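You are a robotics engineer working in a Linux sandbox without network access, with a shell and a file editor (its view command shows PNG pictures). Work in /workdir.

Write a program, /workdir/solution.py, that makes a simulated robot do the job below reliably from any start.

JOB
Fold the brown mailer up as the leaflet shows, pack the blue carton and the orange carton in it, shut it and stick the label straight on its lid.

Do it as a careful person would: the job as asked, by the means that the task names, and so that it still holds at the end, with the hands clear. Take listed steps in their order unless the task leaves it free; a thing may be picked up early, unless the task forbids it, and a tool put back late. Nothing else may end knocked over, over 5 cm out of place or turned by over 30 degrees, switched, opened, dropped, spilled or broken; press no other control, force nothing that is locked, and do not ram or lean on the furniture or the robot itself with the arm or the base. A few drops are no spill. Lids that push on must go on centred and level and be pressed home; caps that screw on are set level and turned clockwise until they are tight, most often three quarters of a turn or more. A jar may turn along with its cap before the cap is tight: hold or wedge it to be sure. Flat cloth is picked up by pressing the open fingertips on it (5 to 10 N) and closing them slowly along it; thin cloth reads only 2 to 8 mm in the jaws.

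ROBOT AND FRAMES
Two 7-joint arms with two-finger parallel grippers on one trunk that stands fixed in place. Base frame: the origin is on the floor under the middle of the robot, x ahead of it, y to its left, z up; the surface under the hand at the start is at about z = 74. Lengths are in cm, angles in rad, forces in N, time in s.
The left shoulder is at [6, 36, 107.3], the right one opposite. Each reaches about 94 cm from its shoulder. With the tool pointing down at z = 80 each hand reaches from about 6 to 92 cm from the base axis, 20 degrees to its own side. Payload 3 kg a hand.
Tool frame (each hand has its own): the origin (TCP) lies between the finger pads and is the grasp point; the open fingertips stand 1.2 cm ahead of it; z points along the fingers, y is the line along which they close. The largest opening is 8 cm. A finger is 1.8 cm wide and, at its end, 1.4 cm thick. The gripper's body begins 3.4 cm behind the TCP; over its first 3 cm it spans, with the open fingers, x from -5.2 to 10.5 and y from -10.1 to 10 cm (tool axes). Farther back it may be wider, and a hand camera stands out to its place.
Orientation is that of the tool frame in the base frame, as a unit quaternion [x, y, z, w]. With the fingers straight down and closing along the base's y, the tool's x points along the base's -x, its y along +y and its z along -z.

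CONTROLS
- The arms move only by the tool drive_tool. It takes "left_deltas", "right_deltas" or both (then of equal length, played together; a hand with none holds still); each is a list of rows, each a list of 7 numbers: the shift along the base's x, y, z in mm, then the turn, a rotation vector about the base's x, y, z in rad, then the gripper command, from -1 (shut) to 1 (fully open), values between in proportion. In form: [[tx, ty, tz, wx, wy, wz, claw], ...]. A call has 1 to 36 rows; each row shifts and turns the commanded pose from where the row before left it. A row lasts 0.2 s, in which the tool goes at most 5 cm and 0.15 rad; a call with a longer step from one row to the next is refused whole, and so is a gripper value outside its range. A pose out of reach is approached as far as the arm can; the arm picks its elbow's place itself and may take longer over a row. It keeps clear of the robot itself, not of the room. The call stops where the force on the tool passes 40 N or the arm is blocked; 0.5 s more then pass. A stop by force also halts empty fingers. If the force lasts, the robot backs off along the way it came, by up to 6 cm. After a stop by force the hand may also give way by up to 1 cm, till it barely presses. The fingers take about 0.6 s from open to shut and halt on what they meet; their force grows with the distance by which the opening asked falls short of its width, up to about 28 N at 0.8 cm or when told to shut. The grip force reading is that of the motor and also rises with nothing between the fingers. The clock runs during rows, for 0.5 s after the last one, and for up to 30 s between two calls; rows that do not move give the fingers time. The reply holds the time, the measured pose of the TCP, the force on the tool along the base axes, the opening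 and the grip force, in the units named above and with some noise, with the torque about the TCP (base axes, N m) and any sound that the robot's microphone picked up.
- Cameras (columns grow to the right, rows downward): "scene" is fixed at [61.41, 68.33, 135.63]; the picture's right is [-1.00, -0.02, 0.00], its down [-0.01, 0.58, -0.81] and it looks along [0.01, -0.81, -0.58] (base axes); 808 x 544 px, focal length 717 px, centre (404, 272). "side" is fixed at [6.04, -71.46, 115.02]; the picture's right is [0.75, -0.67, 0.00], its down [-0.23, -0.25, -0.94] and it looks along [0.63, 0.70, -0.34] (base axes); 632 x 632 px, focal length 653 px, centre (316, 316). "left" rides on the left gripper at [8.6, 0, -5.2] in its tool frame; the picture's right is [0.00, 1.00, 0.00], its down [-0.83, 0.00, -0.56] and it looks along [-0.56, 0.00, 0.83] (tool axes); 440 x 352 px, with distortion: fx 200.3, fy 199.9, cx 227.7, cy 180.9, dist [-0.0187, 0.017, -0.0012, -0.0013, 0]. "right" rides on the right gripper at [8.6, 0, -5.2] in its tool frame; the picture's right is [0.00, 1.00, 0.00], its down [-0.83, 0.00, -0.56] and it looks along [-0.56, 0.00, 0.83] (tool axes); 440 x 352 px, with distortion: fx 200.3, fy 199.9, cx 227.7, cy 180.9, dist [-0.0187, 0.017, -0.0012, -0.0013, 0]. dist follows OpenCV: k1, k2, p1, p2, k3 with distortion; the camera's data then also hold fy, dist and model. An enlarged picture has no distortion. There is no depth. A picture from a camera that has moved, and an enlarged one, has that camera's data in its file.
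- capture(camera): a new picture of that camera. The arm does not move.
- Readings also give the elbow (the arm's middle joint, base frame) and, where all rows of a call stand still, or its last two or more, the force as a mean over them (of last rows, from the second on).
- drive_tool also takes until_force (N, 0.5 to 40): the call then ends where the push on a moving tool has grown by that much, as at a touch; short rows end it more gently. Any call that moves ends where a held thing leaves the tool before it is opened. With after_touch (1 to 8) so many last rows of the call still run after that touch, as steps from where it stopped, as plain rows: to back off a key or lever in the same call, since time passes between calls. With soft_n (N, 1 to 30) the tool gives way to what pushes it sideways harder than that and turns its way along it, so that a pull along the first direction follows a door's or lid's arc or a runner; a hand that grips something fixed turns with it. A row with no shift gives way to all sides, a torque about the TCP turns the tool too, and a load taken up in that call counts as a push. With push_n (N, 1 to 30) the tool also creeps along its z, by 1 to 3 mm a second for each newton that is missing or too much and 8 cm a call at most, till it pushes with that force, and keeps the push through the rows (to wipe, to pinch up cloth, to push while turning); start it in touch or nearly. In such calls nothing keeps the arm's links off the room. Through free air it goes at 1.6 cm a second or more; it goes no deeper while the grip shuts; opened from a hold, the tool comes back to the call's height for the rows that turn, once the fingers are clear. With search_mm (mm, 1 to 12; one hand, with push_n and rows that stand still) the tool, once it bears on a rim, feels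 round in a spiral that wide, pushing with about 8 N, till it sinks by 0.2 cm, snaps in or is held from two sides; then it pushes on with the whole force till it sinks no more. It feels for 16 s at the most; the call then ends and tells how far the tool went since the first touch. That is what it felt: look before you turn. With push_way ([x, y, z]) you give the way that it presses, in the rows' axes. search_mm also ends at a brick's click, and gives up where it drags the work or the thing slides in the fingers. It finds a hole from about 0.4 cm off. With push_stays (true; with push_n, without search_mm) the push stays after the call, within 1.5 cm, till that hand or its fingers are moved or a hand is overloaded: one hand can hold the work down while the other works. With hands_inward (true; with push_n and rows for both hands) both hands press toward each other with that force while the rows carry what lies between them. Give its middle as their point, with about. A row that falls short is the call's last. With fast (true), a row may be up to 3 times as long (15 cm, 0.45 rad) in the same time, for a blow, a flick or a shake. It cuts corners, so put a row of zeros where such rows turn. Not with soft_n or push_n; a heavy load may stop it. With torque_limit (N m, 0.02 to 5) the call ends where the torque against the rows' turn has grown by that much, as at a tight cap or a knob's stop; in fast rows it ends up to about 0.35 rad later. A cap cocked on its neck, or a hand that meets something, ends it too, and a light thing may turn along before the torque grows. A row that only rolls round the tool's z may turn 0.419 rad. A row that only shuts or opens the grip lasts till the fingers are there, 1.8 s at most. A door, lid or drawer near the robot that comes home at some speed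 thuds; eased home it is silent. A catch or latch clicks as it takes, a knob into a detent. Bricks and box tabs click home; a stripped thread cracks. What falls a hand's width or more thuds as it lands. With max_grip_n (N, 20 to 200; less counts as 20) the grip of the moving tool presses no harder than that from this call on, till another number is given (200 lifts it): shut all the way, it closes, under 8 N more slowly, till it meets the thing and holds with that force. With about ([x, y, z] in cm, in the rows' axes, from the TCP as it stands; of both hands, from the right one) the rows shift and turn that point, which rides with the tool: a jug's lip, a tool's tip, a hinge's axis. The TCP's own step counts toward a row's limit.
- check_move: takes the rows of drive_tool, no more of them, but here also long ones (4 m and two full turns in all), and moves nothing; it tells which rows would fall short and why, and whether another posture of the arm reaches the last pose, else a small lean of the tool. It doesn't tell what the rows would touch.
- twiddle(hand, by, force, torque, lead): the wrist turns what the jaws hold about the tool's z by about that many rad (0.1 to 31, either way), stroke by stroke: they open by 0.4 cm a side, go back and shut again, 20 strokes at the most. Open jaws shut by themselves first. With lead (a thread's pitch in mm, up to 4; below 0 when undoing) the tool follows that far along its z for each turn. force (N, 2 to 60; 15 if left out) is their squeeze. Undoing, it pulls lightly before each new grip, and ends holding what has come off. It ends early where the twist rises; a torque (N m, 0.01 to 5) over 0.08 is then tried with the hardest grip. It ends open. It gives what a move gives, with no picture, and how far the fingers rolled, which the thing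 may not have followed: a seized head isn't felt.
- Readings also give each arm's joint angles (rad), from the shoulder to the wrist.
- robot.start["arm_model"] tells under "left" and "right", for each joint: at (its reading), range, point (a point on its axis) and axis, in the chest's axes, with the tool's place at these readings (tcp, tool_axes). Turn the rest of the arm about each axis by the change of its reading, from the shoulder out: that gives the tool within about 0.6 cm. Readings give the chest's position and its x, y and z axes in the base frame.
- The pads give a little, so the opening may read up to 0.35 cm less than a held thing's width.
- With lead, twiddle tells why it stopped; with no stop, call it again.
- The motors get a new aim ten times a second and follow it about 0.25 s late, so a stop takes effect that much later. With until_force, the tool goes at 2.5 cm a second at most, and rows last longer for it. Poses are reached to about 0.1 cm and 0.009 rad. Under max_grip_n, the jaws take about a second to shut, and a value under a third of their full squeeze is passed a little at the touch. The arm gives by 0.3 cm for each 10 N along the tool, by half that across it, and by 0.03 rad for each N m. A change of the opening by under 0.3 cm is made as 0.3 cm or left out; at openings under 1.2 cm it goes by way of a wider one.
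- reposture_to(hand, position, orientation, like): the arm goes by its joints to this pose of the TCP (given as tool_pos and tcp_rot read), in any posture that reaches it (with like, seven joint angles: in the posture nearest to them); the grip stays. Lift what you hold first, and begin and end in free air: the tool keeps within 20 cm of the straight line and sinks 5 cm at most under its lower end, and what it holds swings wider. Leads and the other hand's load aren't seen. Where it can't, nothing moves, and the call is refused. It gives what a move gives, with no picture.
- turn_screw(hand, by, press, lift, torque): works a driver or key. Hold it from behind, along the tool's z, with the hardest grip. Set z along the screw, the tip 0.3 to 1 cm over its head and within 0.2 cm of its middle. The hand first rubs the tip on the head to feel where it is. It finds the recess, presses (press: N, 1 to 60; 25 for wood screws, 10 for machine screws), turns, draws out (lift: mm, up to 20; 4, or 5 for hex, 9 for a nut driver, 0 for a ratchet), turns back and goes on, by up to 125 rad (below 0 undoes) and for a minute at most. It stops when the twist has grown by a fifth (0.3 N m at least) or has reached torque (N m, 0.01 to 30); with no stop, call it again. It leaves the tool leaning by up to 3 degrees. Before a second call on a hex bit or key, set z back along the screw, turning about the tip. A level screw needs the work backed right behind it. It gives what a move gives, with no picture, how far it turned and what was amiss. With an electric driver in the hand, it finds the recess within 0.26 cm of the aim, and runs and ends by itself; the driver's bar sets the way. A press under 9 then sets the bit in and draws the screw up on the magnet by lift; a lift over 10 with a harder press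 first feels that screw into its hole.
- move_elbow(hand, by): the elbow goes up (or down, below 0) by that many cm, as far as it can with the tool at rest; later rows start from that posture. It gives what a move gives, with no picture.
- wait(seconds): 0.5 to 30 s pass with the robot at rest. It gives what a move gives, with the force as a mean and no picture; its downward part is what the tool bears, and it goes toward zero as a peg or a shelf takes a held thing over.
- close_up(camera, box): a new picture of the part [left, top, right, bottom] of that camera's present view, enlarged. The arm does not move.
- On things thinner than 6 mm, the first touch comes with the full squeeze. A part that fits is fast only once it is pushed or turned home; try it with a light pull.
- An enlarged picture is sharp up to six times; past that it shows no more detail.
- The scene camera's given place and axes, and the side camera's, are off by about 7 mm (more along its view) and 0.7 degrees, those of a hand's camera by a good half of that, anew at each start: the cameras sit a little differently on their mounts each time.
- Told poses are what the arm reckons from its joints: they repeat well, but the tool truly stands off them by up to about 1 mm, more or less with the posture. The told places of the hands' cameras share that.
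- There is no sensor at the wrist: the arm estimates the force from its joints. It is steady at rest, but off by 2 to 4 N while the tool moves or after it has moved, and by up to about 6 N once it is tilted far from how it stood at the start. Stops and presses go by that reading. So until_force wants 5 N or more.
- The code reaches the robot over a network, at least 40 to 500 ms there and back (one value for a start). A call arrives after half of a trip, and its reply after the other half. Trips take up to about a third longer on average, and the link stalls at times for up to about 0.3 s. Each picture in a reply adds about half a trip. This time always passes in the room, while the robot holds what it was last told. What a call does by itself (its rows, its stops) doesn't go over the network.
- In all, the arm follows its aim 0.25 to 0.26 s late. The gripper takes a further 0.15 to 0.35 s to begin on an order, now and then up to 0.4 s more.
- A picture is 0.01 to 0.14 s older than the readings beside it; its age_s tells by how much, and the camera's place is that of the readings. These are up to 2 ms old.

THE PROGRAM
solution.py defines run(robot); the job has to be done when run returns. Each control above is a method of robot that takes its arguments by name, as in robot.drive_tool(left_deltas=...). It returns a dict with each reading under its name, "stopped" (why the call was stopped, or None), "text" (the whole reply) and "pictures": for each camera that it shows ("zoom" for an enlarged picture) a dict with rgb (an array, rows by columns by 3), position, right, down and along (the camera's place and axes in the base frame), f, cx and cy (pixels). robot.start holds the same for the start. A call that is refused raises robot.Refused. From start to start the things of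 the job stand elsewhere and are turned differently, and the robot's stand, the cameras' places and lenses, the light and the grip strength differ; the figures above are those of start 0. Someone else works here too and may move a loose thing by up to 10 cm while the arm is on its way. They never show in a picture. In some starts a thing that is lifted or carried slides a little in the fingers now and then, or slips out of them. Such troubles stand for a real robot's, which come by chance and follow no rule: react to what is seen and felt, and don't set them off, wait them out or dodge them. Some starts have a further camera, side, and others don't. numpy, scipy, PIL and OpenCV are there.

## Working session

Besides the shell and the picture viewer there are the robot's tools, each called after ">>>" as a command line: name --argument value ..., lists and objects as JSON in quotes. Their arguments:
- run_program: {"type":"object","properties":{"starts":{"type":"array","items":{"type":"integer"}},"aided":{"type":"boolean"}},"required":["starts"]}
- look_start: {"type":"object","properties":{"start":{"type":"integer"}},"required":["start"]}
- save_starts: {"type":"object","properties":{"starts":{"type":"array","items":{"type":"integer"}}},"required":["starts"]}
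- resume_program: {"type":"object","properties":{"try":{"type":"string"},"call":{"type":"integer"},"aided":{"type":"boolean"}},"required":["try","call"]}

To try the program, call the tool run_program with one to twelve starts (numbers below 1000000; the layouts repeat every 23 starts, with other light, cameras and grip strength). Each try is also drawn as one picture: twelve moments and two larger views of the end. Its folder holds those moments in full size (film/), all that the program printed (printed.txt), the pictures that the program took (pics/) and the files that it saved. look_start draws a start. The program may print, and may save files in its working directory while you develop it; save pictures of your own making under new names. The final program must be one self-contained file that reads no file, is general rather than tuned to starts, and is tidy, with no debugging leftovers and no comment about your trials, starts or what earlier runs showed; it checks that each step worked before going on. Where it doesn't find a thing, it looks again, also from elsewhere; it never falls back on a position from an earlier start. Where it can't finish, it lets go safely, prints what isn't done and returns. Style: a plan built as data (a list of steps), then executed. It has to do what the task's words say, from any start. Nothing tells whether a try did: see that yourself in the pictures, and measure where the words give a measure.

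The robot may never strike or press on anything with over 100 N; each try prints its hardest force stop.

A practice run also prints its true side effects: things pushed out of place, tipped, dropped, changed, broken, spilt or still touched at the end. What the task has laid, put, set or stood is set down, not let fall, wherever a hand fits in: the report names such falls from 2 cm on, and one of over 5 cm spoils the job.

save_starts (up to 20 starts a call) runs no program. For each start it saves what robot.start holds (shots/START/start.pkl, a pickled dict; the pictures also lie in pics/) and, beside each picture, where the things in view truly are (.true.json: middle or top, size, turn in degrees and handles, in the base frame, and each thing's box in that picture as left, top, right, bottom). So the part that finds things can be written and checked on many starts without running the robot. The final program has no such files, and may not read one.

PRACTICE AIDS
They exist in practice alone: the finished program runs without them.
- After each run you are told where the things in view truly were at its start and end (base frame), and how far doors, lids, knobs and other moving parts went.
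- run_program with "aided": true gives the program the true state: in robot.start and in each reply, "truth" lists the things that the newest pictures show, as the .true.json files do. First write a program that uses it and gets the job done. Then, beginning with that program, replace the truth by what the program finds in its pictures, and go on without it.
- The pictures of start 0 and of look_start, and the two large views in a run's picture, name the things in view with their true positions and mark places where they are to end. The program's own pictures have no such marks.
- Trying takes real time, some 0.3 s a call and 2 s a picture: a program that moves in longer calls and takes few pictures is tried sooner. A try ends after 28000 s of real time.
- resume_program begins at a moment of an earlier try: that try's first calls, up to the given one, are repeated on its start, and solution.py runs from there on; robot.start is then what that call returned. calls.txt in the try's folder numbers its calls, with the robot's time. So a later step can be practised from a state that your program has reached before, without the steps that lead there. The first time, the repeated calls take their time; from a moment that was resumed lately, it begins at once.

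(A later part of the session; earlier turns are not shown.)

>>> run_program --starts '[471,472,473,474,475,476,477,478,479,480,481,482]'

```text
start 471: the program ran to its end; ended at 913 s after 395 calls; force stops 0; side effects: none; picture: runs/116_start471/film.png
truly, at the start (base frame, cm): brown mailer middle [60.6, 5.9, 74.1], turned 175.0 degrees; blue carton middle [70.0, -29.7, 75.1], turned 98.0 degrees; brown mailer inside top [60.6, 5.5, 74.3], turned 175.0 degrees; orange carton middle [69.1, -42.1, 75.1], turned -95.0 degrees; label middle [71.6, 24.4, 81.5], turned -100.0 degrees; label feeder middle [76.1, 23.6, 77.7], turned -100.0 degrees; brown mailer tuck flap middle [58.4, -17.4, 74.1], turned to -0.0 degrees (shut 90.0, open 0.0); brown mailer front wall middle [61.4, 13.9, 74.1], turned to 0.0 degrees (shut 90.0, open 0.0); brown mailer left front ear middle [72.2, 12.8, 74.1], turned to -0.0 degrees (shut 90.0, open 0.0); brown mailer right front ear middle [50.6, 14.9, 74.1], turned to -0.0 degrees (shut 90.0, open 0.0); brown mailer right lid wing middle [49.5, -9.1, 74.1], turned to 0.0 degrees (shut 90.0, open 0.0); brown mailer lid middle [59.1, -9.9, 74.1], turned to -0.0 degrees (shut 90.0, open 0.0); brown mailer left lid wing middle [68.7, -10.9, 74.1], turned to 0.0 degrees (shut 90.0, open 0.0); brown mailer left outer wall middle [72.1, 4.9, 74.1], turned to -0.0 degrees (shut 90.0, open 0.0); brown mailer right outer wall middle [49.2, 7.0, 74.1], turned to -0.0 degrees (shut 90.0, open 0.0); brown mailer left wall top middle [75.0, 4.6, 74.1], turned to 0.0 degrees (shut 90.0, open 0.0)
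truly, at the end (base frame, cm): brown mailer middle [56.0, -6.0, 74.1], turned -92.0 degrees; blue carton middle [56.8, -1.7, 75.4], turned 87.0 degrees; brown mailer inside top [56.4, -6.0, 74.3], turned -92.0 degrees; orange carton middle [56.7, -8.6, 75.4], turned -92.0 degrees; label middle [56.0, -9.0, 79.4], turned -91.0 degrees; label feeder middle [76.0, 23.6, 77.7], turned -99.0 degrees; brown mailer left wall top middle [56.2, 2.5, 79.5], turned to 90.2 degrees (shut 90.0, open 0.0); brown mailer right wall top middle [55.7, -14.5, 79.5], turned to 90.2 degrees (shut 90.0, open 0.0); brown mailer left back ear middle [59.2, 2.4, 76.6], turned to 89.5 degrees (shut 90.0, open 0.0); brown mailer right back ear middle [58.7, -14.6, 76.6], turned to 89.5 degrees (shut 90.0, open 0.0); brown mailer left outer wall middle [56.2, 2.8, 76.8], turned to 89.5 degrees (shut 90.0, open 0.0); brown mailer left lid wing middle [56.3, 1.7, 77.3], turned to 88.8 degrees (shut 90.0, open 0.0); brown mailer right outer wall middle [55.7, -14.9, 76.8], turned to 89.5 degrees (shut 90.0, open 0.0); brown mailer left inner wall middle [56.2, 2.1, 76.8], turned to 89.0 degrees (shut 90.0, open 0.0); brown mailer right lid wing middle [55.8, -13.8, 77.3], turned to 88.8 degrees (shut 90.0, open 0.0); brown mailer right inner wall middle [55.7, -14.2, 76.8], turned to 89.0 degrees (shut 90.0, open 0.0)
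truly, parts that move: brown mailer tuck flap turns from 90 (shut) to 0 (open) degrees: -0 at the start, -0.1 to 113 on the way, 88 at the end; brown mailer front wall turns from 90 (shut) to 0 (open) degrees: 0 at the start, -0.4 to 151.1 on the way, 89.4 at the end; brown mailer left front ear turns from 90 (shut) to 0 (open) degrees: -0 at the start, -44.2 to 147.8 on the way, 89.5 at the end; brown mailer right front ear turns from 90 (shut) to 0 (open) degrees: -0 at the start, -44.2 to 143.7 on the way, 89.5 at the end; brown mailer right lid wing turns from 90 (shut) to 0 (open) degrees: 0 at the start, -11 to 153.6 on the way, 88.8 at the end; brown mailer lid turns from 90 (shut) to 0 (open) degrees: -0 at the start, -20.8 to 91.5 on the way, 91.5 at the end; brown mailer left lid wing turns from 90 (shut) to 0 (open) degrees: 0 at the start, 0 to 154.8 on the way, 88.8 at the end; brown mailer left outer wall turns from 90 (shut) to 0 (open) degrees: -0 at the start, -0.3 to 90.6 on the way, 89.5 at the end
The mailer is folded, packed, shut and labelled.

start 472: the program ran to its end; ended at 786 s after 390 calls; force stops 0; side effects: none; picture: runs/116_start472/film.png
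truly, at the start (base frame, cm): brown mailer middle [63.2, -8.9, 74.1], turned -123.0 degrees; blue carton middle [63.8, -46.4, 75.1], turned 111.0 degrees; brown mailer inside top [63.6, -9.2, 74.3], turned -123.0 degrees; orange carton middle [82.2, -33.7, 75.1], turned -30.0 degrees; label middle [72.2, 15.6, 81.5], turned -84.0 degrees; brown mailer right inner wall middle [53.8, -23.6, 74.1], turned to 0.0 degrees (shut 90.0, open 0.0); brown mailer right wall top middle [55.4, -21.1, 74.1], turned to 0.0 degrees (shut 90.0, open 0.0); brown mailer right outer wall middle [57.0, -18.6, 74.1], turned to -0.0 degrees (shut 90.0, open 0.0); brown mailer right back ear middle [64.0, -22.4, 74.1], turned to 0.0 degrees (shut 90.0, open 0.0); brown mailer right front ear middle [50.7, -13.8, 74.1], turned to -0.0 degrees (shut 90.0, open 0.0); label feeder middle [76.7, 16.0, 77.7], turned -84.0 degrees; brown mailer left front ear middle [62.5, 4.5, 74.1], turned to -0.0 degrees (shut 90.0, open 0.0); brown mailer right lid wing middle [71.5, -25.7, 74.1], turned to 0.0 degrees (shut 90.0, open 0.0); brown mailer left inner wall middle [72.7, 5.7, 74.1], turned to 0.0 degrees (shut 90.0, open 0.0); brown mailer left wall top middle [71.1, 3.2, 74.1], turned to 0.0 degrees (shut 90.0, open 0.0); brown mailer left outer wall middle [69.5, 0.7, 74.1], turned to -0.0 degrees (shut 90.0, open 0.0)
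truly, at the end (base frame, cm): brown mailer middle [57.2, -5.2, 74.1], turned -90.0 degrees; blue carton middle [57.7, -1.1, 75.4], turned 90.0 degrees; brown mailer inside top [57.6, -5.2, 74.3], turned -90.0 degrees; orange carton middle [57.6, -7.8, 75.4], turned 91.0 degrees; label middle [57.4, -8.4, 79.4], turned -90.0 degrees; label feeder middle [76.7, 16.0, 77.7], turned -84.0 degrees; brown mailer left wall top middle [57.2, 3.3, 79.5], turned to 90.4 degrees (shut 90.0, open 0.0); brown mailer right wall top middle [57.2, -13.7, 79.5], turned to 90.4 degrees (shut 90.0, open 0.0); brown mailer left back ear middle [60.2, 3.3, 76.6], turned to 89.5 degrees (shut 90.0, open 0.0); brown mailer right back ear middle [60.2, -13.7, 76.6], turned to 89.5 degrees (shut 90.0, open 0.0); brown mailer left outer wall middle [57.2, 3.7, 76.8], turned to 89.5 degrees (shut 90.0, open 0.0); brown mailer right outer wall middle [57.2, -14.0, 76.8], turned to 89.5 degrees (shut 90.0, open 0.0); brown mailer left lid wing middle [57.3, 2.6, 77.3], turned to 88.8 degrees (shut 90.0, open 0.0); brown mailer left inner wall middle [57.2, 3.0, 76.8], turned to 88.9 degrees (shut 90.0, open 0.0); brown mailer right lid wing middle [57.2, -12.9, 77.3], turned to 88.8 degrees (shut 90.0, open 0.0); brown mailer right inner wall middle [57.2, -13.3, 76.8], turned to 88.9 degrees (shut 90.0, open 0.0)
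truly, parts that move: brown mailer right inner wall turns from 90 (shut) to 0 (open) degrees: 0 at the start, 0 to 99.3 on the way, 88.9 at the end; brown mailer right wall top turns from 90 (shut) to 0 (open) degrees: 0 at the start, -0.4 to 98.4 on the way, 90.4 at the end; brown mailer right outer wall turns from 90 (shut) to 0 (open) degrees: -0 at the start, -0 to 90.5 on the way, 89.5 at the end; brown mailer right back ear turns from 90 (shut) to 0 (open) degrees: 0 at the start, -45.3 to 149.3 on the way, 89.5 at the end; brown mailer right front ear turns from 90 (shut) to 0 (open) degrees: -0 at the start, -67.7 to 142.8 on the way, 89.5 at the end; brown mailer left front ear turns from 90 (shut) to 0 (open) degrees: -0 at the start, -64 to 145.4 on the way, 89.5 at the end; brown mailer right lid wing turns from 90 (shut) to 0 (open) degrees: 0 at the start, -10.4 to 153.1 on the way, 88.8 at the end; brown mailer left inner wall turns from 90 (shut) to 0 (open) degrees: 0 at the start, 0 to 99.8 on the way, 88.9 at the end
The mailer is folded, packed, shut and labelled.

start 473: the program ran to its end; ended at 864 s after 424 calls; force stops 0; side effects: none; picture: runs/116_start473/film.png
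truly, at the start (base frame, cm): brown mailer middle [66.5, -10.1, 74.1], turned 118.0 degrees; blue carton middle [54.3, -37.9, 75.1], turned -154.0 degrees; brown mailer inside top [66.2, -10.3, 74.3], turned 118.0 degrees; orange carton middle [70.1, -41.9, 75.1], turned 57.0 degrees; label middle [71.5, 21.4, 81.5], turned -89.0 degrees; brown mailer right inner wall middle [58.2, 5.2, 74.1], turned to 0.0 degrees (shut 90.0, open 0.0); brown mailer right wall top middle [59.6, 2.7, 74.1], turned to 0.0 degrees (shut 90.0, open 0.0); label feeder middle [76.0, 21.5, 77.7], turned -89.0 degrees; brown mailer right front ear middle [68.3, 3.2, 74.1], turned to -0.0 degrees (shut 90.0, open 0.0); brown mailer right outer wall middle [61.0, 0.0, 74.1], turned to -0.0 degrees (shut 90.0, open 0.0); brown mailer left lid wing middle [57.0, -26.2, 74.1], turned to 0.0 degrees (shut 90.0, open 0.0); brown mailer tuck flap middle [45.9, -21.3, 74.1], turned to -0.0 degrees (shut 90.0, open 0.0); brown mailer right back ear middle [54.4, -4.3, 74.1], turned to 0.0 degrees (shut 90.0, open 0.0); brown mailer lid middle [52.5, -17.7, 74.1], turned to -0.0 degrees (shut 90.0, open 0.0); brown mailer left back ear middle [64.7, -23.4, 74.1], turned to 0.0 degrees (shut 90.0, open 0.0); brown mailer front wall middle [73.6, -6.3, 74.1], turned to 0.0 degrees (shut 90.0, open 0.0)
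truly, at the end (base frame, cm): brown mailer middle [57.0, -5.0, 74.1], turned -90.0 degrees; blue carton middle [57.4, -1.0, 75.4], turned 90.0 degrees; brown mailer inside top [57.4, -5.0, 74.3], turned -90.0 degrees; orange carton middle [57.4, -7.6, 75.4], turned 90.0 degrees; label middle [57.1, -8.3, 79.4], turned -90.0 degrees; label feeder middle [76.0, 21.5, 77.7], turned -89.0 degrees; brown mailer left wall top middle [57.0, 3.6, 79.5], turned to 89.8 degrees (shut 90.0, open 0.0); brown mailer right wall top middle [57.0, -13.5, 79.5], turned to 90.3 degrees (shut 90.0, open 0.0); brown mailer left back ear middle [60.1, 3.5, 76.6], turned to 89.5 degrees (shut 90.0, open 0.0); brown mailer right back ear middle [60.0, -13.5, 76.6], turned to 89.5 degrees (shut 90.0, open 0.0); brown mailer left outer wall middle [57.0, 3.9, 76.8], turned to 89.5 degrees (shut 90.0, open 0.0); brown mailer right outer wall middle [57.0, -13.8, 76.8], turned to 89.5 degrees (shut 90.0, open 0.0); brown mailer left lid wing middle [57.1, 2.8, 77.3], turned to 88.8 degrees (shut 90.0, open 0.0); brown mailer left inner wall middle [57.0, 3.2, 76.9], turned to 89.5 degrees (shut 90.0, open 0.0); brown mailer right lid wing middle [57.0, -12.7, 77.3], turned to 88.8 degrees (shut 90.0, open 0.0); brown mailer right inner wall middle [57.0, -13.1, 76.8], turned to 88.9 degrees (shut 90.0, open 0.0)
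truly, parts that move: brown mailer right inner wall turns from 90 (shut) to 0 (open) degrees: 0 at the start, -0.6 to 97.7 on the way, 88.9 at the end; brown mailer right wall top turns from 90 (shut) to 0 (open) degrees: 0 at the start, -1.3 to 98.9 on the way, 90.3 at the end; brown mailer right front ear turns from 90 (shut) to 0 (open) degrees: -0 at the start, -28.8 to 145.4 on the way, 89.5 at the end; brown mailer right outer wall turns from 90 (shut) to 0 (open) degrees: -0 at the start, -1.6 to 90.5 on the way, 89.5 at the end; brown mailer left lid wing turns from 90 (shut) to 0 (open) degrees: 0 at the start, -0.1 to 154.1 on the way, 88.8 at the end; brown mailer tuck flap turns from 90 (shut) to 0 (open) degrees: -0 at the start, -0 to 111.7 on the way, 88 at the end; brown mailer right back ear turns from 90 (shut) to 0 (open) degrees: 0 at the start, -46 to 151.8 on the way, 89.5 at the end; brown mailer lid turns from 90 (shut) to 0 (open) degrees: -0 at the start, -20.5 to 91.5 on the way, 91.5 at the end
Could not pack the orange carton this time: the carton is not in the fingers.
The mailer is folded, packed, shut and labelled.

start 474: the program ran to its end; ended at 873 s after 442 calls; force stops 0; side effects: none; picture: runs/116_start474/film.png
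truly, at the start (base frame, cm): brown mailer middle [66.9, 2.6, 74.1], turned 152.0 degrees; blue carton middle [72.2, -27.0, 75.1], turned -17.0 degrees; brown mailer inside top [66.7, 2.2, 74.3], turned 152.0 degrees; orange carton middle [56.8, -29.2, 75.1], turned -69.0 degrees; label middle [68.5, 27.0, 81.5], turned -58.0 degrees; brown mailer tuck flap middle [55.8, -18.1, 74.1], turned to -0.0 degrees (shut 90.0, open 0.0); brown mailer right front ear middle [61.0, 14.7, 74.1], turned to -0.0 degrees (shut 90.0, open 0.0); label feeder middle [72.3, 29.5, 77.7], turned -58.0 degrees; brown mailer right wall top middle [54.1, 9.4, 74.1], turned to 0.0 degrees (shut 90.0, open 0.0); brown mailer right outer wall middle [56.7, 8.0, 74.1], turned to -0.0 degrees (shut 90.0, open 0.0); brown mailer right inner wall middle [51.5, 10.8, 74.1], turned to 0.0 degrees (shut 90.0, open 0.0); brown mailer left lid wing middle [67.8, -16.1, 74.1], turned to 0.0 degrees (shut 90.0, open 0.0); brown mailer lid middle [59.4, -11.5, 74.1], turned to -0.0 degrees (shut 90.0, open 0.0); brown mailer front wall middle [70.6, 9.7, 74.1], turned to 0.0 degrees (shut 90.0, open 0.0); brown mailer right back ear middle [53.6, 0.7, 74.1], turned to 0.0 degrees (shut 90.0, open 0.0); brown mailer right lid wing middle [50.8, -7.1, 74.1], turned to 0.0 degrees (shut 90.0, open 0.0)
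truly, at the end (base frame, cm): brown mailer middle [57.3, -5.1, 74.1], turned -90.0 degrees; blue carton middle [57.7, -0.9, 75.4], turned -91.0 degrees; brown mailer inside top [57.7, -5.1, 74.3], turned -90.0 degrees; orange carton middle [57.7, -7.6, 75.4], turned -90.0 degrees; label middle [57.5, -8.2, 79.4], turned -90.0 degrees; label feeder middle [72.3, 29.5, 77.7], turned -58.0 degrees; brown mailer left wall top middle [57.4, 3.4, 79.5], turned to 89.7 degrees (shut 90.0, open 0.0); brown mailer right wall top middle [57.3, -13.6, 79.5], turned to 89.3 degrees (shut 90.0, open 0.0); brown mailer left back ear middle [60.4, 3.4, 76.6], turned to 89.5 degrees (shut 90.0, open 0.0); brown mailer right back ear middle [60.3, -13.6, 76.6], turned to 89.5 degrees (shut 90.0, open 0.0); brown mailer left outer wall middle [57.4, 3.8, 76.8], turned to 89.5 degrees (shut 90.0, open 0.0); brown mailer right outer wall middle [57.3, -13.9, 76.8], turned to 89.5 degrees (shut 90.0, open 0.0); brown mailer left lid wing middle [57.4, 2.7, 77.3], turned to 88.8 degrees (shut 90.0, open 0.0); brown mailer left inner wall middle [57.4, 3.1, 76.9], turned to 89.6 degrees (shut 90.0, open 0.0); brown mailer right lid wing middle [57.3, -12.8, 77.3], turned to 88.8 degrees (shut 90.0, open 0.0); brown mailer right inner wall middle [57.3, -13.2, 76.9], turned to 90.0 degrees (shut 90.0, open 0.0)
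truly, parts that move: brown mailer tuck flap turns from 90 (shut) to 0 (open) degrees: -0 at the start, -0.1 to 110 on the way, 88 at the end; brown mailer right front ear turns from 90 (shut) to 0 (open) degrees: -0 at the start, -29.5 to 144.1 on the way, 89.5 at the end; brown mailer right wall top turns from 90 (shut) to 0 (open) degrees: 0 at the start, -1.1 to 98.7 on the way, 89.3 at the end; brown mailer right outer wall turns from 90 (shut) to 0 (open) degrees: -0 at the start, -1.4 to 90.5 on the way, 89.5 at the end; brown mailer right inner wall turns from 90 (shut) to 0 (open) degrees: 0 at the start, -1 to 104.8 on the way, 90 at the end; brown mailer left lid wing turns from 90 (shut) to 0 (open) degrees: 0 at the start, 0 to 152.9 on the way, 88.8 at the end; brown mailer lid turns from 90 (shut) to 0 (open) degrees: -0 at the start, -20.9 to 91.5 on the way, 91.5 at the end; brown mailer front wall turns from 90 (shut) to 0 (open) degrees: 0 at the start, 0 to 147.3 on the way, 89.4 at the end
Could not pack the blue carton this time: the carton is not in the fingers.
The mailer is folded, packed, shut and labelled.

start 475: the program ran to its end; ended at 1020 s after 411 calls; force stops 0; side effects: none; picture: runs/116_start475/film.png
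truly, at the start (base frame, cm): brown mailer middle [61.4, 11.4, 74.1], turned -163.0 degrees; blue carton middle [48.6, -24.6, 75.1], turned 69.0 degrees; brown mailer inside top [61.5, 11.1, 74.3], turned -163.0 degrees; orange carton middle [60.5, -28.7, 75.1], turned 91.0 degrees; label middle [51.9, 32.8, 81.5], turned -68.0 degrees; label feeder middle [56.2, 34.5, 77.7], turned -68.0 degrees; brown mailer front wall middle [59.0, 19.1, 74.1], turned to 0.0 degrees (shut 90.0, open 0.0); brown mailer right front ear middle [48.7, 15.8, 74.1], turned to -0.0 degrees (shut 90.0, open 0.0); brown mailer left front ear middle [69.4, 22.2, 74.1], turned to -0.0 degrees (shut 90.0, open 0.0); brown mailer right lid wing middle [57.0, -6.8, 74.1], turned to 0.0 degrees (shut 90.0, open 0.0); brown mailer right outer wall middle [50.5, 8.0, 74.1], turned to -0.0 degrees (shut 90.0, open 0.0); brown mailer left outer wall middle [72.4, 14.9, 74.1], turned to -0.0 degrees (shut 90.0, open 0.0); brown mailer right wall top middle [47.6, 7.1, 74.1], turned to 0.0 degrees (shut 90.0, open 0.0); brown mailer left wall top middle [75.3, 15.8, 74.1], turned to 0.0 degrees (shut 90.0, open 0.0); brown mailer right inner wall middle [44.8, 6.2, 74.1], turned to 0.0 degrees (shut 90.0, open 0.0); brown mailer back wall middle [63.8, 3.7, 74.1], turned to -0.0 degrees (shut 90.0, open 0.0)
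truly, at the end (base frame, cm): brown mailer middle [57.3, 8.0, 74.1], turned -90.0 degrees; blue carton middle [58.0, 11.9, 75.4], turned 89.0 degrees; brown mailer inside top [57.7, 8.0, 74.3], turned -90.0 degrees; orange carton middle [57.8, 5.4, 75.4], turned 90.0 degrees; label middle [57.6, 4.8, 79.4], turned -90.0 degrees; label feeder middle [56.1, 34.5, 77.7], turned -68.0 degrees; brown mailer left wall top middle [57.4, 16.5, 79.5], turned to 89.6 degrees (shut 90.0, open 0.0); brown mailer right wall top middle [57.3, -0.5, 79.5], turned to 90.0 degrees (shut 90.0, open 0.0); brown mailer left back ear middle [60.4, 16.5, 76.6], turned to 89.5 degrees (shut 90.0, open 0.0); brown mailer left outer wall middle [57.4, 16.9, 76.8], turned to 89.5 degrees (shut 90.0, open 0.0); brown mailer right back ear middle [60.3, -0.5, 76.6], turned to 89.5 degrees (shut 90.0, open 0.0); brown mailer right outer wall middle [57.3, -0.8, 76.8], turned to 89.5 degrees (shut 90.0, open 0.0); brown mailer left lid wing middle [57.4, 15.8, 77.3], turned to 88.8 degrees (shut 90.0, open 0.0); brown mailer left inner wall middle [57.4, 16.2, 76.9], turned to 89.6 degrees (shut 90.0, open 0.0); brown mailer right lid wing middle [57.3, 0.3, 77.3], turned to 88.8 degrees (shut 90.0, open 0.0); brown mailer right inner wall middle [57.3, -0.1, 76.9], turned to 89.2 degrees (shut 90.0, open 0.0)
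truly, parts that move: brown mailer front wall turns from 90 (shut) to 0 (open) degrees: 0 at the start, 0 to 147.1 on the way, 89.3 at the end; brown mailer right front ear turns from 90 (shut) to 0 (open) degrees: -0 at the start, -28.6 to 141.9 on the way, 89.5 at the end; brown mailer left front ear turns from 90 (shut) to 0 (open) degrees: -0 at the start, -28.6 to 148.3 on the way, 89.5 at the end; brown mailer right lid wing turns from 90 (shut) to 0 (open) degrees: 0 at the start, -11.1 to 153.3 on the way, 88.8 at the end; brown mailer right outer wall turns from 90 (shut) to 0 (open) degrees: -0 at the start, -0.4 to 90.5 on the way, 89.5 at the end; brown mailer left outer wall turns from 90 (shut) to 0 (open) degrees: -0 at the start, -0.2 to 90.5 on the way, 89.5 at the end; brown mailer right wall top turns from 90 (shut) to 0 (open) degrees: 0 at the start, -0.4 to 98.5 on the way, 90 at the end; brown mailer left wall top turns from 90 (shut) to 0 (open) degrees: 0 at the start, -0.5 to 98.5 on the way, 89.6 at the end
Could not move the orange carton aside this time: a finger has landed on the carton.
The mailer is folded, packed, shut and labelled.

start 476: the program ran to its end; ended at 998 s after 480 calls; force stops 2, the hardest at 40 N; side effects: none; picture: runs/116_start476/film.png
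truly, at the start (base frame, cm): brown mailer middle [60.3, -10.8, 74.1], turned 34.0 degrees; blue carton middle [71.2, -26.8, 75.1], turned -76.0 degrees; brown mailer inside top [60.1, -10.5, 74.3], turned 34.0 degrees; orange carton middle [52.9, -33.4, 75.1], turned -158.0 degrees; label middle [50.4, 23.8, 81.5], turned -70.0 degrees; brown mailer tuck flap middle [47.2, 8.6, 74.1], turned to -0.0 degrees (shut 90.0, open 0.0); brown mailer lid middle [51.4, 2.4, 74.1], turned to -0.0 degrees (shut 90.0, open 0.0); brown mailer left lid wing middle [43.3, -2.9, 74.1], turned to 0.0 degrees (shut 90.0, open 0.0); brown mailer right lid wing middle [59.3, 7.8, 74.1], turned to 0.0 degrees (shut 90.0, open 0.0); brown mailer back wall middle [55.8, -4.2, 74.1], turned to -0.0 degrees (shut 90.0, open 0.0); brown mailer left front ear middle [55.8, -23.5, 74.1], turned to -0.0 degrees (shut 90.0, open 0.0); label feeder middle [54.7, 25.4, 77.7], turned -70.0 degrees; brown mailer left inner wall middle [45.9, -20.6, 74.1], turned to 0.0 degrees (shut 90.0, open 0.0); brown mailer left back ear middle [46.9, -10.4, 74.1], turned to 0.0 degrees (shut 90.0, open 0.0); brown mailer left wall top middle [48.3, -19.0, 74.1], turned to 0.0 degrees (shut 90.0, open 0.0); brown mailer right back ear middle [64.8, 1.8, 74.1], turned to 0.0 degrees (shut 90.0, open 0.0)
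truly, at the end (base frame, cm): brown mailer middle [57.2, -4.0, 74.1], turned -90.0 degrees; blue carton middle [57.6, 0.0, 75.4], turned -88.0 degrees; brown mailer inside top [57.6, -4.0, 74.3], turned -90.0 degrees; orange carton middle [57.7, -6.5, 75.4], turned -88.0 degrees; label middle [57.4, -7.3, 79.4], turned -90.0 degrees; label feeder middle [54.6, 25.4, 77.7], turned -70.0 degrees; brown mailer left wall top middle [57.2, 4.5, 79.5], turned to 88.6 degrees (shut 90.0, open 0.0); brown mailer right wall top middle [57.2, -12.5, 79.5], turned to 89.3 degrees (shut 90.0, open 0.0); brown mailer left back ear middle [60.2, 4.5, 76.6], turned to 89.5 degrees (shut 90.0, open 0.0); brown mailer right back ear middle [60.2, -12.5, 76.6], turned to 89.5 degrees (shut 90.0, open 0.0); brown mailer left outer wall middle [57.2, 4.9, 76.8], turned to 89.5 degrees (shut 90.0, open 0.0); brown mailer right outer wall middle [57.2, -12.8, 76.8], turned to 89.5 degrees (shut 90.0, open 0.0); brown mailer left lid wing middle [57.2, 3.7, 77.3], turned to 88.8 degrees (shut 90.0, open 0.0); brown mailer left inner wall middle [57.2, 4.1, 76.9], turned to 90.6 degrees (shut 90.0, open 0.0); brown mailer right lid wing middle [57.2, -11.7, 77.3], turned to 88.8 degrees (shut 90.0, open 0.0); brown mailer right inner wall middle [57.2, -12.1, 76.9], turned to 89.9 degrees (shut 90.0, open 0.0)
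truly, parts that move: brown mailer tuck flap turns from 90 (shut) to 0 (open) degrees: -0 at the start, -0 to 110.2 on the way, 88 at the end; brown mailer lid turns from 90 (shut) to 0 (open) degrees: -0 at the start, -19.4 to 91.5 on the way, 91.5 at the end; brown mailer left lid wing turns from 90 (shut) to 0 (open) degrees: 0 at the start, 0 to 153.3 on the way, 88.8 at the end; brown mailer right lid wing turns from 90 (shut) to 0 (open) degrees: 0 at the start, -11.3 to 151.4 on the way, 88.8 at the end; brown mailer back wall turns from 90 (shut) to 0 (open) degrees: -0 at the start, -0 to 153.5 on the way, 91 at the end; brown mailer left front ear turns from 90 (shut) to 0 (open) degrees: -0 at the start, -26.8 to 149.7 on the way, 89.5 at the end; brown mailer left inner wall turns from 90 (shut) to 0 (open) degrees: 0 at the start, -0.6 to 100.9 on the way, 90.6 at the end; brown mailer left back ear turns from 90 (shut) to 0 (open) degrees: 0 at the start, -48.6 to 150.9 on the way, 89.5 at the end
Could not pack the orange carton this time: the carton is not in the fingers.
Could not pack the orange carton this time: the carton is not in the fingers.
The mailer is folded, packed, shut and labelled.

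start 477: the program ran to its end; ended at 844 s after 417 calls; force stops 0; side effects: none; picture: runs/116_start477/film.png
truly, at the start (base frame, cm): brown mailer middle [66.9, 11.1, 74.1], turned -148.0 degrees; blue carton middle [58.9, -31.4, 75.1], turned -41.0 degrees; brown mailer inside top [67.2, 10.7, 74.3], turned -148.0 degrees; orange carton middle [59.4, -13.3, 75.1], turned 109.0 degrees; label middle [76.5, 32.0, 81.5], turned -88.0 degrees; brown mailer right front ear middle [53.6, 12.1, 74.1], turned to -0.0 degrees (shut 90.0, open 0.0); brown mailer front wall middle [62.7, 17.9, 74.1], turned to 0.0 degrees (shut 90.0, open 0.0); brown mailer right outer wall middle [57.2, 5.0, 74.1], turned to -0.0 degrees (shut 90.0, open 0.0); brown mailer right wall top middle [54.6, 3.5, 74.1], turned to 0.0 degrees (shut 90.0, open 0.0); brown mailer right inner wall middle [52.1, 1.9, 74.1], turned to 0.0 degrees (shut 90.0, open 0.0); brown mailer left front ear middle [72.0, 23.5, 74.1], turned to -0.0 degrees (shut 90.0, open 0.0); brown mailer right lid wing middle [67.2, -7.6, 74.1], turned to 0.0 degrees (shut 90.0, open 0.0); brown mailer right back ear middle [61.9, -1.4, 74.1], turned to 0.0 degrees (shut 90.0, open 0.0); brown mailer back wall middle [71.2, 4.2, 74.1], turned to -0.0 degrees (shut 90.0, open 0.0); brown mailer left outer wall middle [76.7, 17.1, 74.1], turned to -0.0 degrees (shut 90.0, open 0.0); brown mailer tuck flap middle [79.3, -8.9, 74.1], turned to -0.0 degrees (shut 90.0, open 0.0)
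truly, at the end (base frame, cm): brown mailer middle [57.0, 5.9, 74.1], turned -90.0 degrees; blue carton middle [57.3, 9.7, 75.4], turned -91.0 degrees; brown mailer inside top [57.4, 5.9, 74.3], turned -90.0 degrees; orange carton middle [57.3, 3.3, 75.4], turned 90.0 degrees; label middle [57.2, 2.8, 79.4], turned -91.0 degrees; brown mailer left wall top middle [57.0, 14.4, 79.5], turned to 90.3 degrees (shut 90.0, open 0.0); brown mailer right wall top middle [56.9, -2.7, 79.5], turned to 90.3 degrees (shut 90.0, open 0.0); brown mailer left back ear middle [60.0, 14.4, 76.6], turned to 89.5 degrees (shut 90.0, open 0.0); brown mailer right back ear middle [59.9, -2.7, 76.6], turned to 89.5 degrees (shut 90.0, open 0.0); brown mailer left outer wall middle [57.0, 14.7, 76.8], turned to 89.5 degrees (shut 90.0, open 0.0); brown mailer right outer wall middle [56.9, -3.0, 76.8], turned to 89.5 degrees (shut 90.0, open 0.0); brown mailer left lid wing middle [57.0, 13.6, 77.3], turned to 88.8 degrees (shut 90.0, open 0.0); brown mailer left inner wall middle [57.0, 14.0, 76.8], turned to 89.0 degrees (shut 90.0, open 0.0); brown mailer right lid wing middle [56.9, -1.9, 77.3], turned to 88.8 degrees (shut 90.0, open 0.0); brown mailer right inner wall middle [56.9, -2.3, 76.8], turned to 88.9 degrees (shut 90.0, open 0.0); label feeder middle [81.0, 32.1, 77.7], turned -88.0 degrees
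truly, parts that move: brown mailer right front ear turns from 90 (shut) to 0 (open) degrees: -0 at the start, -28.1 to 143.1 on the way, 89.5 at the end; brown mailer front wall turns from 90 (shut) to 0 (open) degrees: 0 at the start, 0 to 146.8 on the way, 89.3 at the end; brown mailer right outer wall turns from 90 (shut) to 0 (open) degrees: -0 at the start, -1.2 to 90.5 on the way, 89.5 at the end; brown mailer right wall top turns from 90 (shut) to 0 (open) degrees: 0 at the start, -0.4 to 99.3 on the way, 90.3 at the end; brown mailer right inner wall turns from 90 (shut) to 0 (open) degrees: 0 at the start, 0 to 98.8 on the way, 88.9 at the end; brown mailer left front ear turns from 90 (shut) to 0 (open) degrees: -0 at the start, -28.1 to 145.9 on the way, 89.5 at the end; brown mailer right lid wing turns from 90 (shut) to 0 (open) degrees: 0 at the start, -10.8 to 151 on the way, 88.8 at the end; brown mailer right back ear turns from 90 (shut) to 0 (open) degrees: 0 at the start, -41.7 to 149.9 on the way, 89.5 at the end
Could not slide the mailer to the table's edge this time: stopped in row 23 (left hand): the force on the tool changed by as much as was asked; the commanded pose now lies on the row's line, as far along as the tool got.
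The mailer is folded, packed, shut and labelled.

start 478: the program ran to its end; ended at 862 s after 409 calls; force stops 1, the hardest at 40 N; side effects: none; picture: runs/116_start478/film.png
truly, at the start (base frame, cm): brown mailer middle [67.5, 5.0, 74.1], turned 158.0 degrees; blue carton middle [67.7, -26.9, 75.1], turned -151.0 degrees; brown mailer inside top [67.4, 4.6, 74.3], turned 158.0 degrees; orange carton middle [82.9, -19.1, 75.1], turned -167.0 degrees; label middle [87.8, 42.0, 81.5], turned -114.0 degrees; brown mailer tuck flap middle [58.7, -16.8, 74.1], turned to -0.0 degrees (shut 90.0, open 0.0); brown mailer lid middle [61.5, -9.8, 74.1], turned to -0.0 degrees (shut 90.0, open 0.0); brown mailer right lid wing middle [52.6, -6.3, 74.1], turned to 0.0 degrees (shut 90.0, open 0.0); brown mailer left lid wing middle [70.4, -13.5, 74.1], turned to 0.0 degrees (shut 90.0, open 0.0); brown mailer right inner wall middle [51.4, 11.5, 74.1], turned to -0.0 degrees (shut 90.0, open 0.0); brown mailer right front ear middle [60.5, 16.4, 74.1], turned to -0.0 degrees (shut 90.0, open 0.0); brown mailer right wall top middle [54.1, 10.4, 74.1], turned to -0.0 degrees (shut 90.0, open 0.0); brown mailer back wall middle [64.5, -2.5, 74.1], turned to -0.0 degrees (shut 90.0, open 0.0); brown mailer right back ear middle [54.5, 1.7, 74.1], turned to 0.0 degrees (shut 90.0, open 0.0); brown mailer right outer wall middle [56.9, 9.3, 74.1], turned to -0.0 degrees (shut 90.0, open 0.0); brown mailer left back ear middle [74.6, -6.4, 74.1], turned to 0.0 degrees (shut 90.0, open 0.0)
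truly, at the end (base frame, cm): brown mailer middle [60.7, 8.1, 74.1], turned -91.0 degrees; blue carton middle [61.1, 12.5, 75.4], turned 88.0 degrees; brown mailer inside top [61.1, 8.1, 74.3], turned -91.0 degrees; orange carton middle [61.0, 5.5, 75.4], turned 88.0 degrees; label middle [60.9, 5.0, 79.4], turned -93.0 degrees; brown mailer left wall top middle [60.9, 16.6, 79.5], turned to 90.0 degrees (shut 90.0, open 0.0); brown mailer right wall top middle [60.6, -0.4, 79.5], turned to 90.0 degrees (shut 90.0, open 0.0); brown mailer left outer wall middle [60.9, 17.0, 76.8], turned to 89.5 degrees (shut 90.0, open 0.0); brown mailer right outer wall middle [60.6, -0.7, 76.8], turned to 89.5 degrees (shut 90.0, open 0.0); brown mailer left back ear middle [63.9, 16.6, 76.6], turned to 89.5 degrees (shut 90.0, open 0.0); brown mailer left lid wing middle [60.9, 15.9, 77.3], turned to 88.8 degrees (shut 90.0, open 0.0); brown mailer right back ear middle [63.6, -0.4, 76.6], turned to 89.5 degrees (shut 90.0, open 0.0); brown mailer left inner wall middle [60.9, 16.3, 76.8], turned to 89.2 degrees (shut 90.0, open 0.0); brown mailer right lid wing middle [60.7, 0.4, 77.3], turned to 88.8 degrees (shut 90.0, open 0.0); brown mailer right inner wall middle [60.6, 0.0, 76.9], turned to 89.2 degrees (shut 90.0, open 0.0); brown mailer left front ear middle [57.8, 16.7, 76.7], turned to 89.5 degrees (shut 90.0, open 0.0)
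truly, parts that move: brown mailer tuck flap turns from 90 (shut) to 0 (open) degrees: -0 at the start, -0.2 to 113.1 on the way, 88 at the end; brown mailer lid turns from 90 (shut) to 0 (open) degrees: -0 at the start, -21.3 to 91.5 on the way, 91.5 at the end; brown mailer right lid wing turns from 90 (shut) to 0 (open) degrees: 0 at the start, -11.4 to 153.7 on the way, 88.8 at the end; brown mailer left lid wing turns from 90 (shut) to 0 (open) degrees: 0 at the start, 0 to 155.2 on the way, 88.8 at the end; brown mailer right inner wall turns from 90 (shut) to 0 (open) degrees: -0 at the start, -0.7 to 98.8 on the way, 89.2 at the end; brown mailer right front ear turns from 90 (shut) to 0 (open) degrees: -0 at the start, -38.4 to 142.8 on the way, 89.5 at the end; brown mailer right wall top turns from 90 (shut) to 0 (open) degrees: -0 at the start, -1 to 99.3 on the way, 90 at the end; brown mailer back wall turns from 90 (shut) to 0 (open) degrees: -0 at the start, -0.1 to 151.2 on the way, 91 at the end
Could not slide the mailer to the table's edge this time: stopped in row 12 (left hand): the force on the tool changed by as much as was asked; the commanded pose now lies on the row's line, as far along as the tool got.
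Could not slide the mailer to the table's edge this time: stopped in row 8 (left hand): the force on the tool changed by as much as was asked; the commanded pose now lies on the row's line, as far along as the tool got.
The mailer is folded, packed, shut and labelled.

start 479: the program ran to its end; ended at 894 s after 414 calls; force stops 0; side effects: none; picture: runs/116_start479/film.png
truly, at the start (base frame, cm): brown mailer middle [58.1, -18.9, 74.1], turned -23.0 degrees; blue carton middle [52.2, -37.7, 75.1], turned 80.0 degrees; brown mailer inside top [58.2, -18.5, 74.3], turned -23.0 degrees; orange carton middle [76.6, -37.8, 75.1], turned 46.0 degrees; label middle [49.9, 9.9, 81.5], turned -65.0 degrees; brown mailer tuck flap middle [67.1, 2.8, 74.1], turned to -0.0 degrees (shut 90.0, open 0.0); brown mailer lid middle [64.2, -4.2, 74.1], turned to -0.0 degrees (shut 90.0, open 0.0); label feeder middle [54.0, 11.8, 77.7], turned -65.0 degrees; brown mailer left lid wing middle [55.4, -0.4, 74.1], turned to 0.0 degrees (shut 90.0, open 0.0); brown mailer right lid wing middle [73.1, -7.8, 74.1], turned to 0.0 degrees (shut 90.0, open 0.0); brown mailer back wall middle [61.2, -11.4, 74.1], turned to -0.0 degrees (shut 90.0, open 0.0); brown mailer left back ear middle [51.1, -7.4, 74.1], turned to 0.0 degrees (shut 90.0, open 0.0); brown mailer right back ear middle [71.1, -15.8, 74.1], turned to 0.0 degrees (shut 90.0, open 0.0); brown mailer left outer wall middle [47.4, -14.4, 74.1], turned to -0.0 degrees (shut 90.0, open 0.0); brown mailer right outer wall middle [68.7, -23.3, 74.1], turned to -0.0 degrees (shut 90.0, open 0.0); brown mailer left wall top middle [44.7, -13.3, 74.1], turned to 0.0 degrees (shut 90.0, open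 0.0)
truly, at the end (base frame, cm): brown mailer middle [57.4, -7.8, 74.1], turned -91.0 degrees; blue carton middle [58.0, -3.6, 75.4], turned 88.0 degrees; brown mailer inside top [57.8, -7.8, 74.3], turned -91.0 degrees; orange carton middle [57.9, -10.4, 75.4], turned 89.0 degrees; label middle [57.6, -11.1, 79.4], turned -90.0 degrees; label feeder middle [54.0, 11.8, 77.7], turned -65.0 degrees; brown mailer left wall top middle [57.5, 0.7, 79.5], turned to 90.5 degrees (shut 90.0, open 0.0); brown mailer right wall top middle [57.3, -16.4, 79.5], turned to 90.3 degrees (shut 90.0, open 0.0); brown mailer left back ear middle [60.5, 0.6, 76.6], turned to 89.5 degrees (shut 90.0, open 0.0); brown mailer left outer wall middle [57.5, 1.0, 76.8], turned to 89.5 degrees (shut 90.0, open 0.0); brown mailer right back ear middle [60.3, -16.4, 76.6], turned to 89.5 degrees (shut 90.0, open 0.0); brown mailer right outer wall middle [57.3, -16.7, 76.8], turned to 89.5 degrees (shut 90.0, open 0.0); brown mailer left lid wing middle [57.6, -0.1, 77.3], turned to 88.8 degrees (shut 90.0, open 0.0); brown mailer left inner wall middle [57.5, 0.3, 76.8], turned to 88.7 degrees (shut 90.0, open 0.0); brown mailer right lid wing middle [57.4, -15.6, 77.3], turned to 88.8 degrees (shut 90.0, open 0.0); brown mailer right inner wall middle [57.3, -16.0, 76.8], turned to 88.9 degrees (shut 90.0, open 0.0)
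truly, parts that move: brown mailer tuck flap turns from 90 (shut) to 0 (open) degrees: -0 at the start, -0 to 109.5 on the way, 88 at the end; brown mailer lid turns from 90 (shut) to 0 (open) degrees: -0 at the start, -20.3 to 91.5 on the way, 91.5 at the end; brown mailer left lid wing turns from 90 (shut) to 0 (open) degrees: 0 at the start, 0 to 154.9 on the way, 88.8 at the end; brown mailer right lid wing turns from 90 (shut) to 0 (open) degrees: 0 at the start, -10.7 to 151.1 on the way, 88.8 at the end; brown mailer back wall turns from 90 (shut) to 0 (open) degrees: -0 at the start, -0 to 152.5 on the way, 91 at the end; brown mailer left back ear turns from 90 (shut) to 0 (open) degrees: 0 at the start, -44.8 to 151.2 on the way, 89.5 at the end; brown mailer right back ear turns from 90 (shut) to 0 (open) degrees: 0 at the start, -44.8 to 152.8 on the way, 89.5 at the end; brown mailer left outer wall turns from 90 (shut) to 0 (open) degrees: -0 at the start, -0 to 90.6 on the way, 89.5 at the end
Could not move the orange carton aside this time: the carton is not in the fingers.
Could not move the orange carton aside this time: the carton is not in the fingers.
The mailer is folded, packed, shut and labelled.

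start 480: the program ran to its end; ended at 966 s after 398 calls; force stops 0; side effects: none; picture: runs/116_start480/film.png
truly, at the start (base frame, cm): brown mailer middle [65.1, 11.4, 74.1], turned -172.0 degrees; blue carton middle [64.4, -39.7, 75.1], turned 129.0 degrees; brown mailer inside top [65.1, 11.0, 74.3], turned -172.0 degrees; orange carton middle [69.6, -29.4, 75.1], turned 2.0 degrees; label middle [60.0, 31.5, 81.5], turned -106.0 degrees; label feeder middle [64.3, 30.3, 77.7], turned -106.0 degrees; brown mailer front wall middle [63.9, 19.4, 74.1], turned to 0.0 degrees (shut 90.0, open 0.0); brown mailer right front ear middle [53.2, 17.7, 74.1], turned to -0.0 degrees (shut 90.0, open 0.0); brown mailer tuck flap middle [68.4, -11.8, 74.1], turned to -0.0 degrees (shut 90.0, open 0.0); brown mailer left front ear middle [74.7, 20.8, 74.1], turned to -0.0 degrees (shut 90.0, open 0.0); brown mailer right lid wing middle [57.8, -5.8, 74.1], turned to 0.0 degrees (shut 90.0, open 0.0); brown mailer right outer wall middle [53.7, 9.8, 74.1], turned to -0.0 degrees (shut 90.0, open 0.0); brown mailer lid middle [67.3, -4.4, 74.1], turned to -0.0 degrees (shut 90.0, open 0.0); brown mailer right wall top middle [50.7, 9.4, 74.1], turned to 0.0 degrees (shut 90.0, open 0.0); brown mailer left outer wall middle [76.4, 13.1, 74.1], turned to -0.0 degrees (shut 90.0, open 0.0); brown mailer right inner wall middle [47.8, 9.0, 74.1], turned to 0.0 degrees (shut 90.0, open 0.0)
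truly, at the end (base frame, cm): brown mailer middle [57.3, -5.0, 74.1], turned -90.0 degrees; blue carton middle [57.5, -0.9, 75.4], turned 90.0 degrees; brown mailer inside top [57.7, -5.0, 74.3], turned -90.0 degrees; orange carton middle [57.7, -7.5, 75.4], turned 90.0 degrees; label middle [57.7, -8.2, 79.4], turned -90.0 degrees; label feeder middle [64.4, 30.3, 77.7], turned -106.0 degrees; brown mailer left wall top middle [57.2, 3.5, 79.5], turned to 89.4 degrees (shut 90.0, open 0.0); brown mailer right wall top middle [57.3, -13.5, 79.5], turned to 89.1 degrees (shut 90.0, open 0.0); brown mailer left back ear middle [60.2, 3.5, 76.6], turned to 89.5 degrees (shut 90.0, open 0.0); brown mailer right back ear middle [60.3, -13.5, 76.6], turned to 89.5 degrees (shut 90.0, open 0.0); brown mailer left outer wall middle [57.2, 3.8, 76.8], turned to 89.5 degrees (shut 90.0, open 0.0); brown mailer right outer wall middle [57.3, -13.9, 76.8], turned to 89.5 degrees (shut 90.0, open 0.0); brown mailer left lid wing middle [57.3, 2.7, 77.3], turned to 88.8 degrees (shut 90.0, open 0.0); brown mailer right lid wing middle [57.3, -12.8, 77.3], turned to 88.8 degrees (shut 90.0, open 0.0); brown mailer left inner wall middle [57.2, 3.1, 76.9], turned to 89.9 degrees (shut 90.0, open 0.0); brown mailer right inner wall middle [57.3, -13.2, 76.9], turned to 90.1 degrees (shut 90.0, open 0.0)
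truly, parts that move: brown mailer front wall turns from 90 (shut) to 0 (open) degrees: 0 at the start, 0 to 150.2 on the way, 89.4 at the end; brown mailer right front ear turns from 90 (shut) to 0 (open) degrees: -0 at the start, -41.1 to 140.9 on the way, 89.5 at the end; brown mailer tuck flap turns from 90 (shut) to 0 (open) degrees: -0 at the start, -0 to 113.7 on the way, 88 at the end; brown mailer left front ear turns from 90 (shut) to 0 (open) degrees: -0 at the start, -41.1 to 146.1 on the way, 89.5 at the end; brown mailer right lid wing turns from 90 (shut) to 0 (open) degrees: 0 at the start, -11 to 151.9 on the way, 88.8 at the end; brown mailer right outer wall turns from 90 (shut) to 0 (open) degrees: -0 at the start, -0.6 to 90.5 on the way, 89.5 at the end; brown mailer lid turns from 90 (shut) to 0 (open) degrees: -0 at the start, -19.8 to 91.5 on the way, 91.5 at the end; brown mailer right wall top turns from 90 (shut) to 0 (open) degrees: 0 at the start, -1.1 to 98.5 on the way, 89.1 at the end
The mailer is folded, packed, shut and labelled.

start 481: the program ran to its end; ended at 898 s after 374 calls; force stops 0; side effects: none; picture: runs/116_start481/film.png
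truly, at the start (base frame, cm): brown mailer middle [63.8, -27.7, 74.1], turned -18.0 degrees; blue carton middle [66.2, -44.7, 75.1], turned 90.0 degrees; brown mailer inside top [63.9, -27.3, 74.3], turned -18.0 degrees; orange carton middle [78.2, -45.1, 75.1], turned -164.0 degrees; label middle [71.6, 23.8, 81.5], turned -76.0 degrees; brown mailer left front ear middle [51.0, -31.8, 74.1], turned to -0.0 degrees (shut 90.0, open 0.0); brown mailer front wall middle [61.3, -35.3, 74.1], turned to 0.0 degrees (shut 90.0, open 0.0); brown mailer tuck flap middle [71.1, -5.4, 74.1], turned to -0.0 degrees (shut 90.0, open 0.0); brown mailer left wall top middle [50.0, -23.2, 74.1], turned to -0.0 degrees (shut 90.0, open 0.0); brown mailer left outer wall middle [52.9, -24.1, 74.1], turned to -0.0 degrees (shut 90.0, open 0.0); brown mailer left inner wall middle [47.2, -22.2, 74.1], turned to -0.0 degrees (shut 90.0, open 0.0); brown mailer left lid wing middle [59.6, -9.4, 74.1], turned to 0.0 degrees (shut 90.0, open 0.0); brown mailer lid middle [68.7, -12.5, 74.1], turned to -0.0 degrees (shut 90.0, open 0.0); brown mailer left back ear middle [55.9, -16.8, 74.1], turned to 0.0 degrees (shut 90.0, open 0.0); label feeder middle [76.1, 24.8, 77.7], turned -76.0 degrees; brown mailer right front ear middle [71.6, -38.6, 74.1], turned to -0.0 degrees (shut 90.0, open 0.0)
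truly, at the end (base frame, cm): brown mailer middle [57.1, -5.0, 74.1], turned -90.0 degrees; blue carton middle [57.6, -0.8, 75.4], turned 87.0 degrees; brown mailer inside top [57.5, -5.0, 74.3], turned -90.0 degrees; orange carton middle [57.5, -7.6, 75.4], turned 90.0 degrees; label middle [57.4, -8.2, 79.4], turned -89.0 degrees; brown mailer left wall top middle [57.1, 3.5, 79.5], turned to 90.2 degrees (shut 90.0, open 0.0); label feeder middle [76.1, 24.8, 77.7], turned -76.0 degrees; brown mailer right wall top middle [57.1, -13.5, 79.4], turned to 90.7 degrees (shut 90.0, open 0.0); brown mailer left back ear middle [60.1, 3.5, 76.6], turned to 89.5 degrees (shut 90.0, open 0.0); brown mailer right back ear middle [60.1, -13.5, 76.6], turned to 89.5 degrees (shut 90.0, open 0.0); brown mailer left outer wall middle [57.1, 3.9, 76.8], turned to 89.5 degrees (shut 90.0, open 0.0); brown mailer right outer wall middle [57.1, -13.8, 76.8], turned to 89.5 degrees (shut 90.0, open 0.0); brown mailer left lid wing middle [57.1, 2.8, 77.3], turned to 88.8 degrees (shut 90.0, open 0.0); brown mailer left inner wall middle [57.1, 3.2, 76.8], turned to 89.0 degrees (shut 90.0, open 0.0); brown mailer right lid wing middle [57.1, -12.7, 77.3], turned to 88.8 degrees (shut 90.0, open 0.0); brown mailer right inner wall middle [57.1, -13.1, 76.8], turned to 88.6 degrees (shut 90.0, open 0.0)
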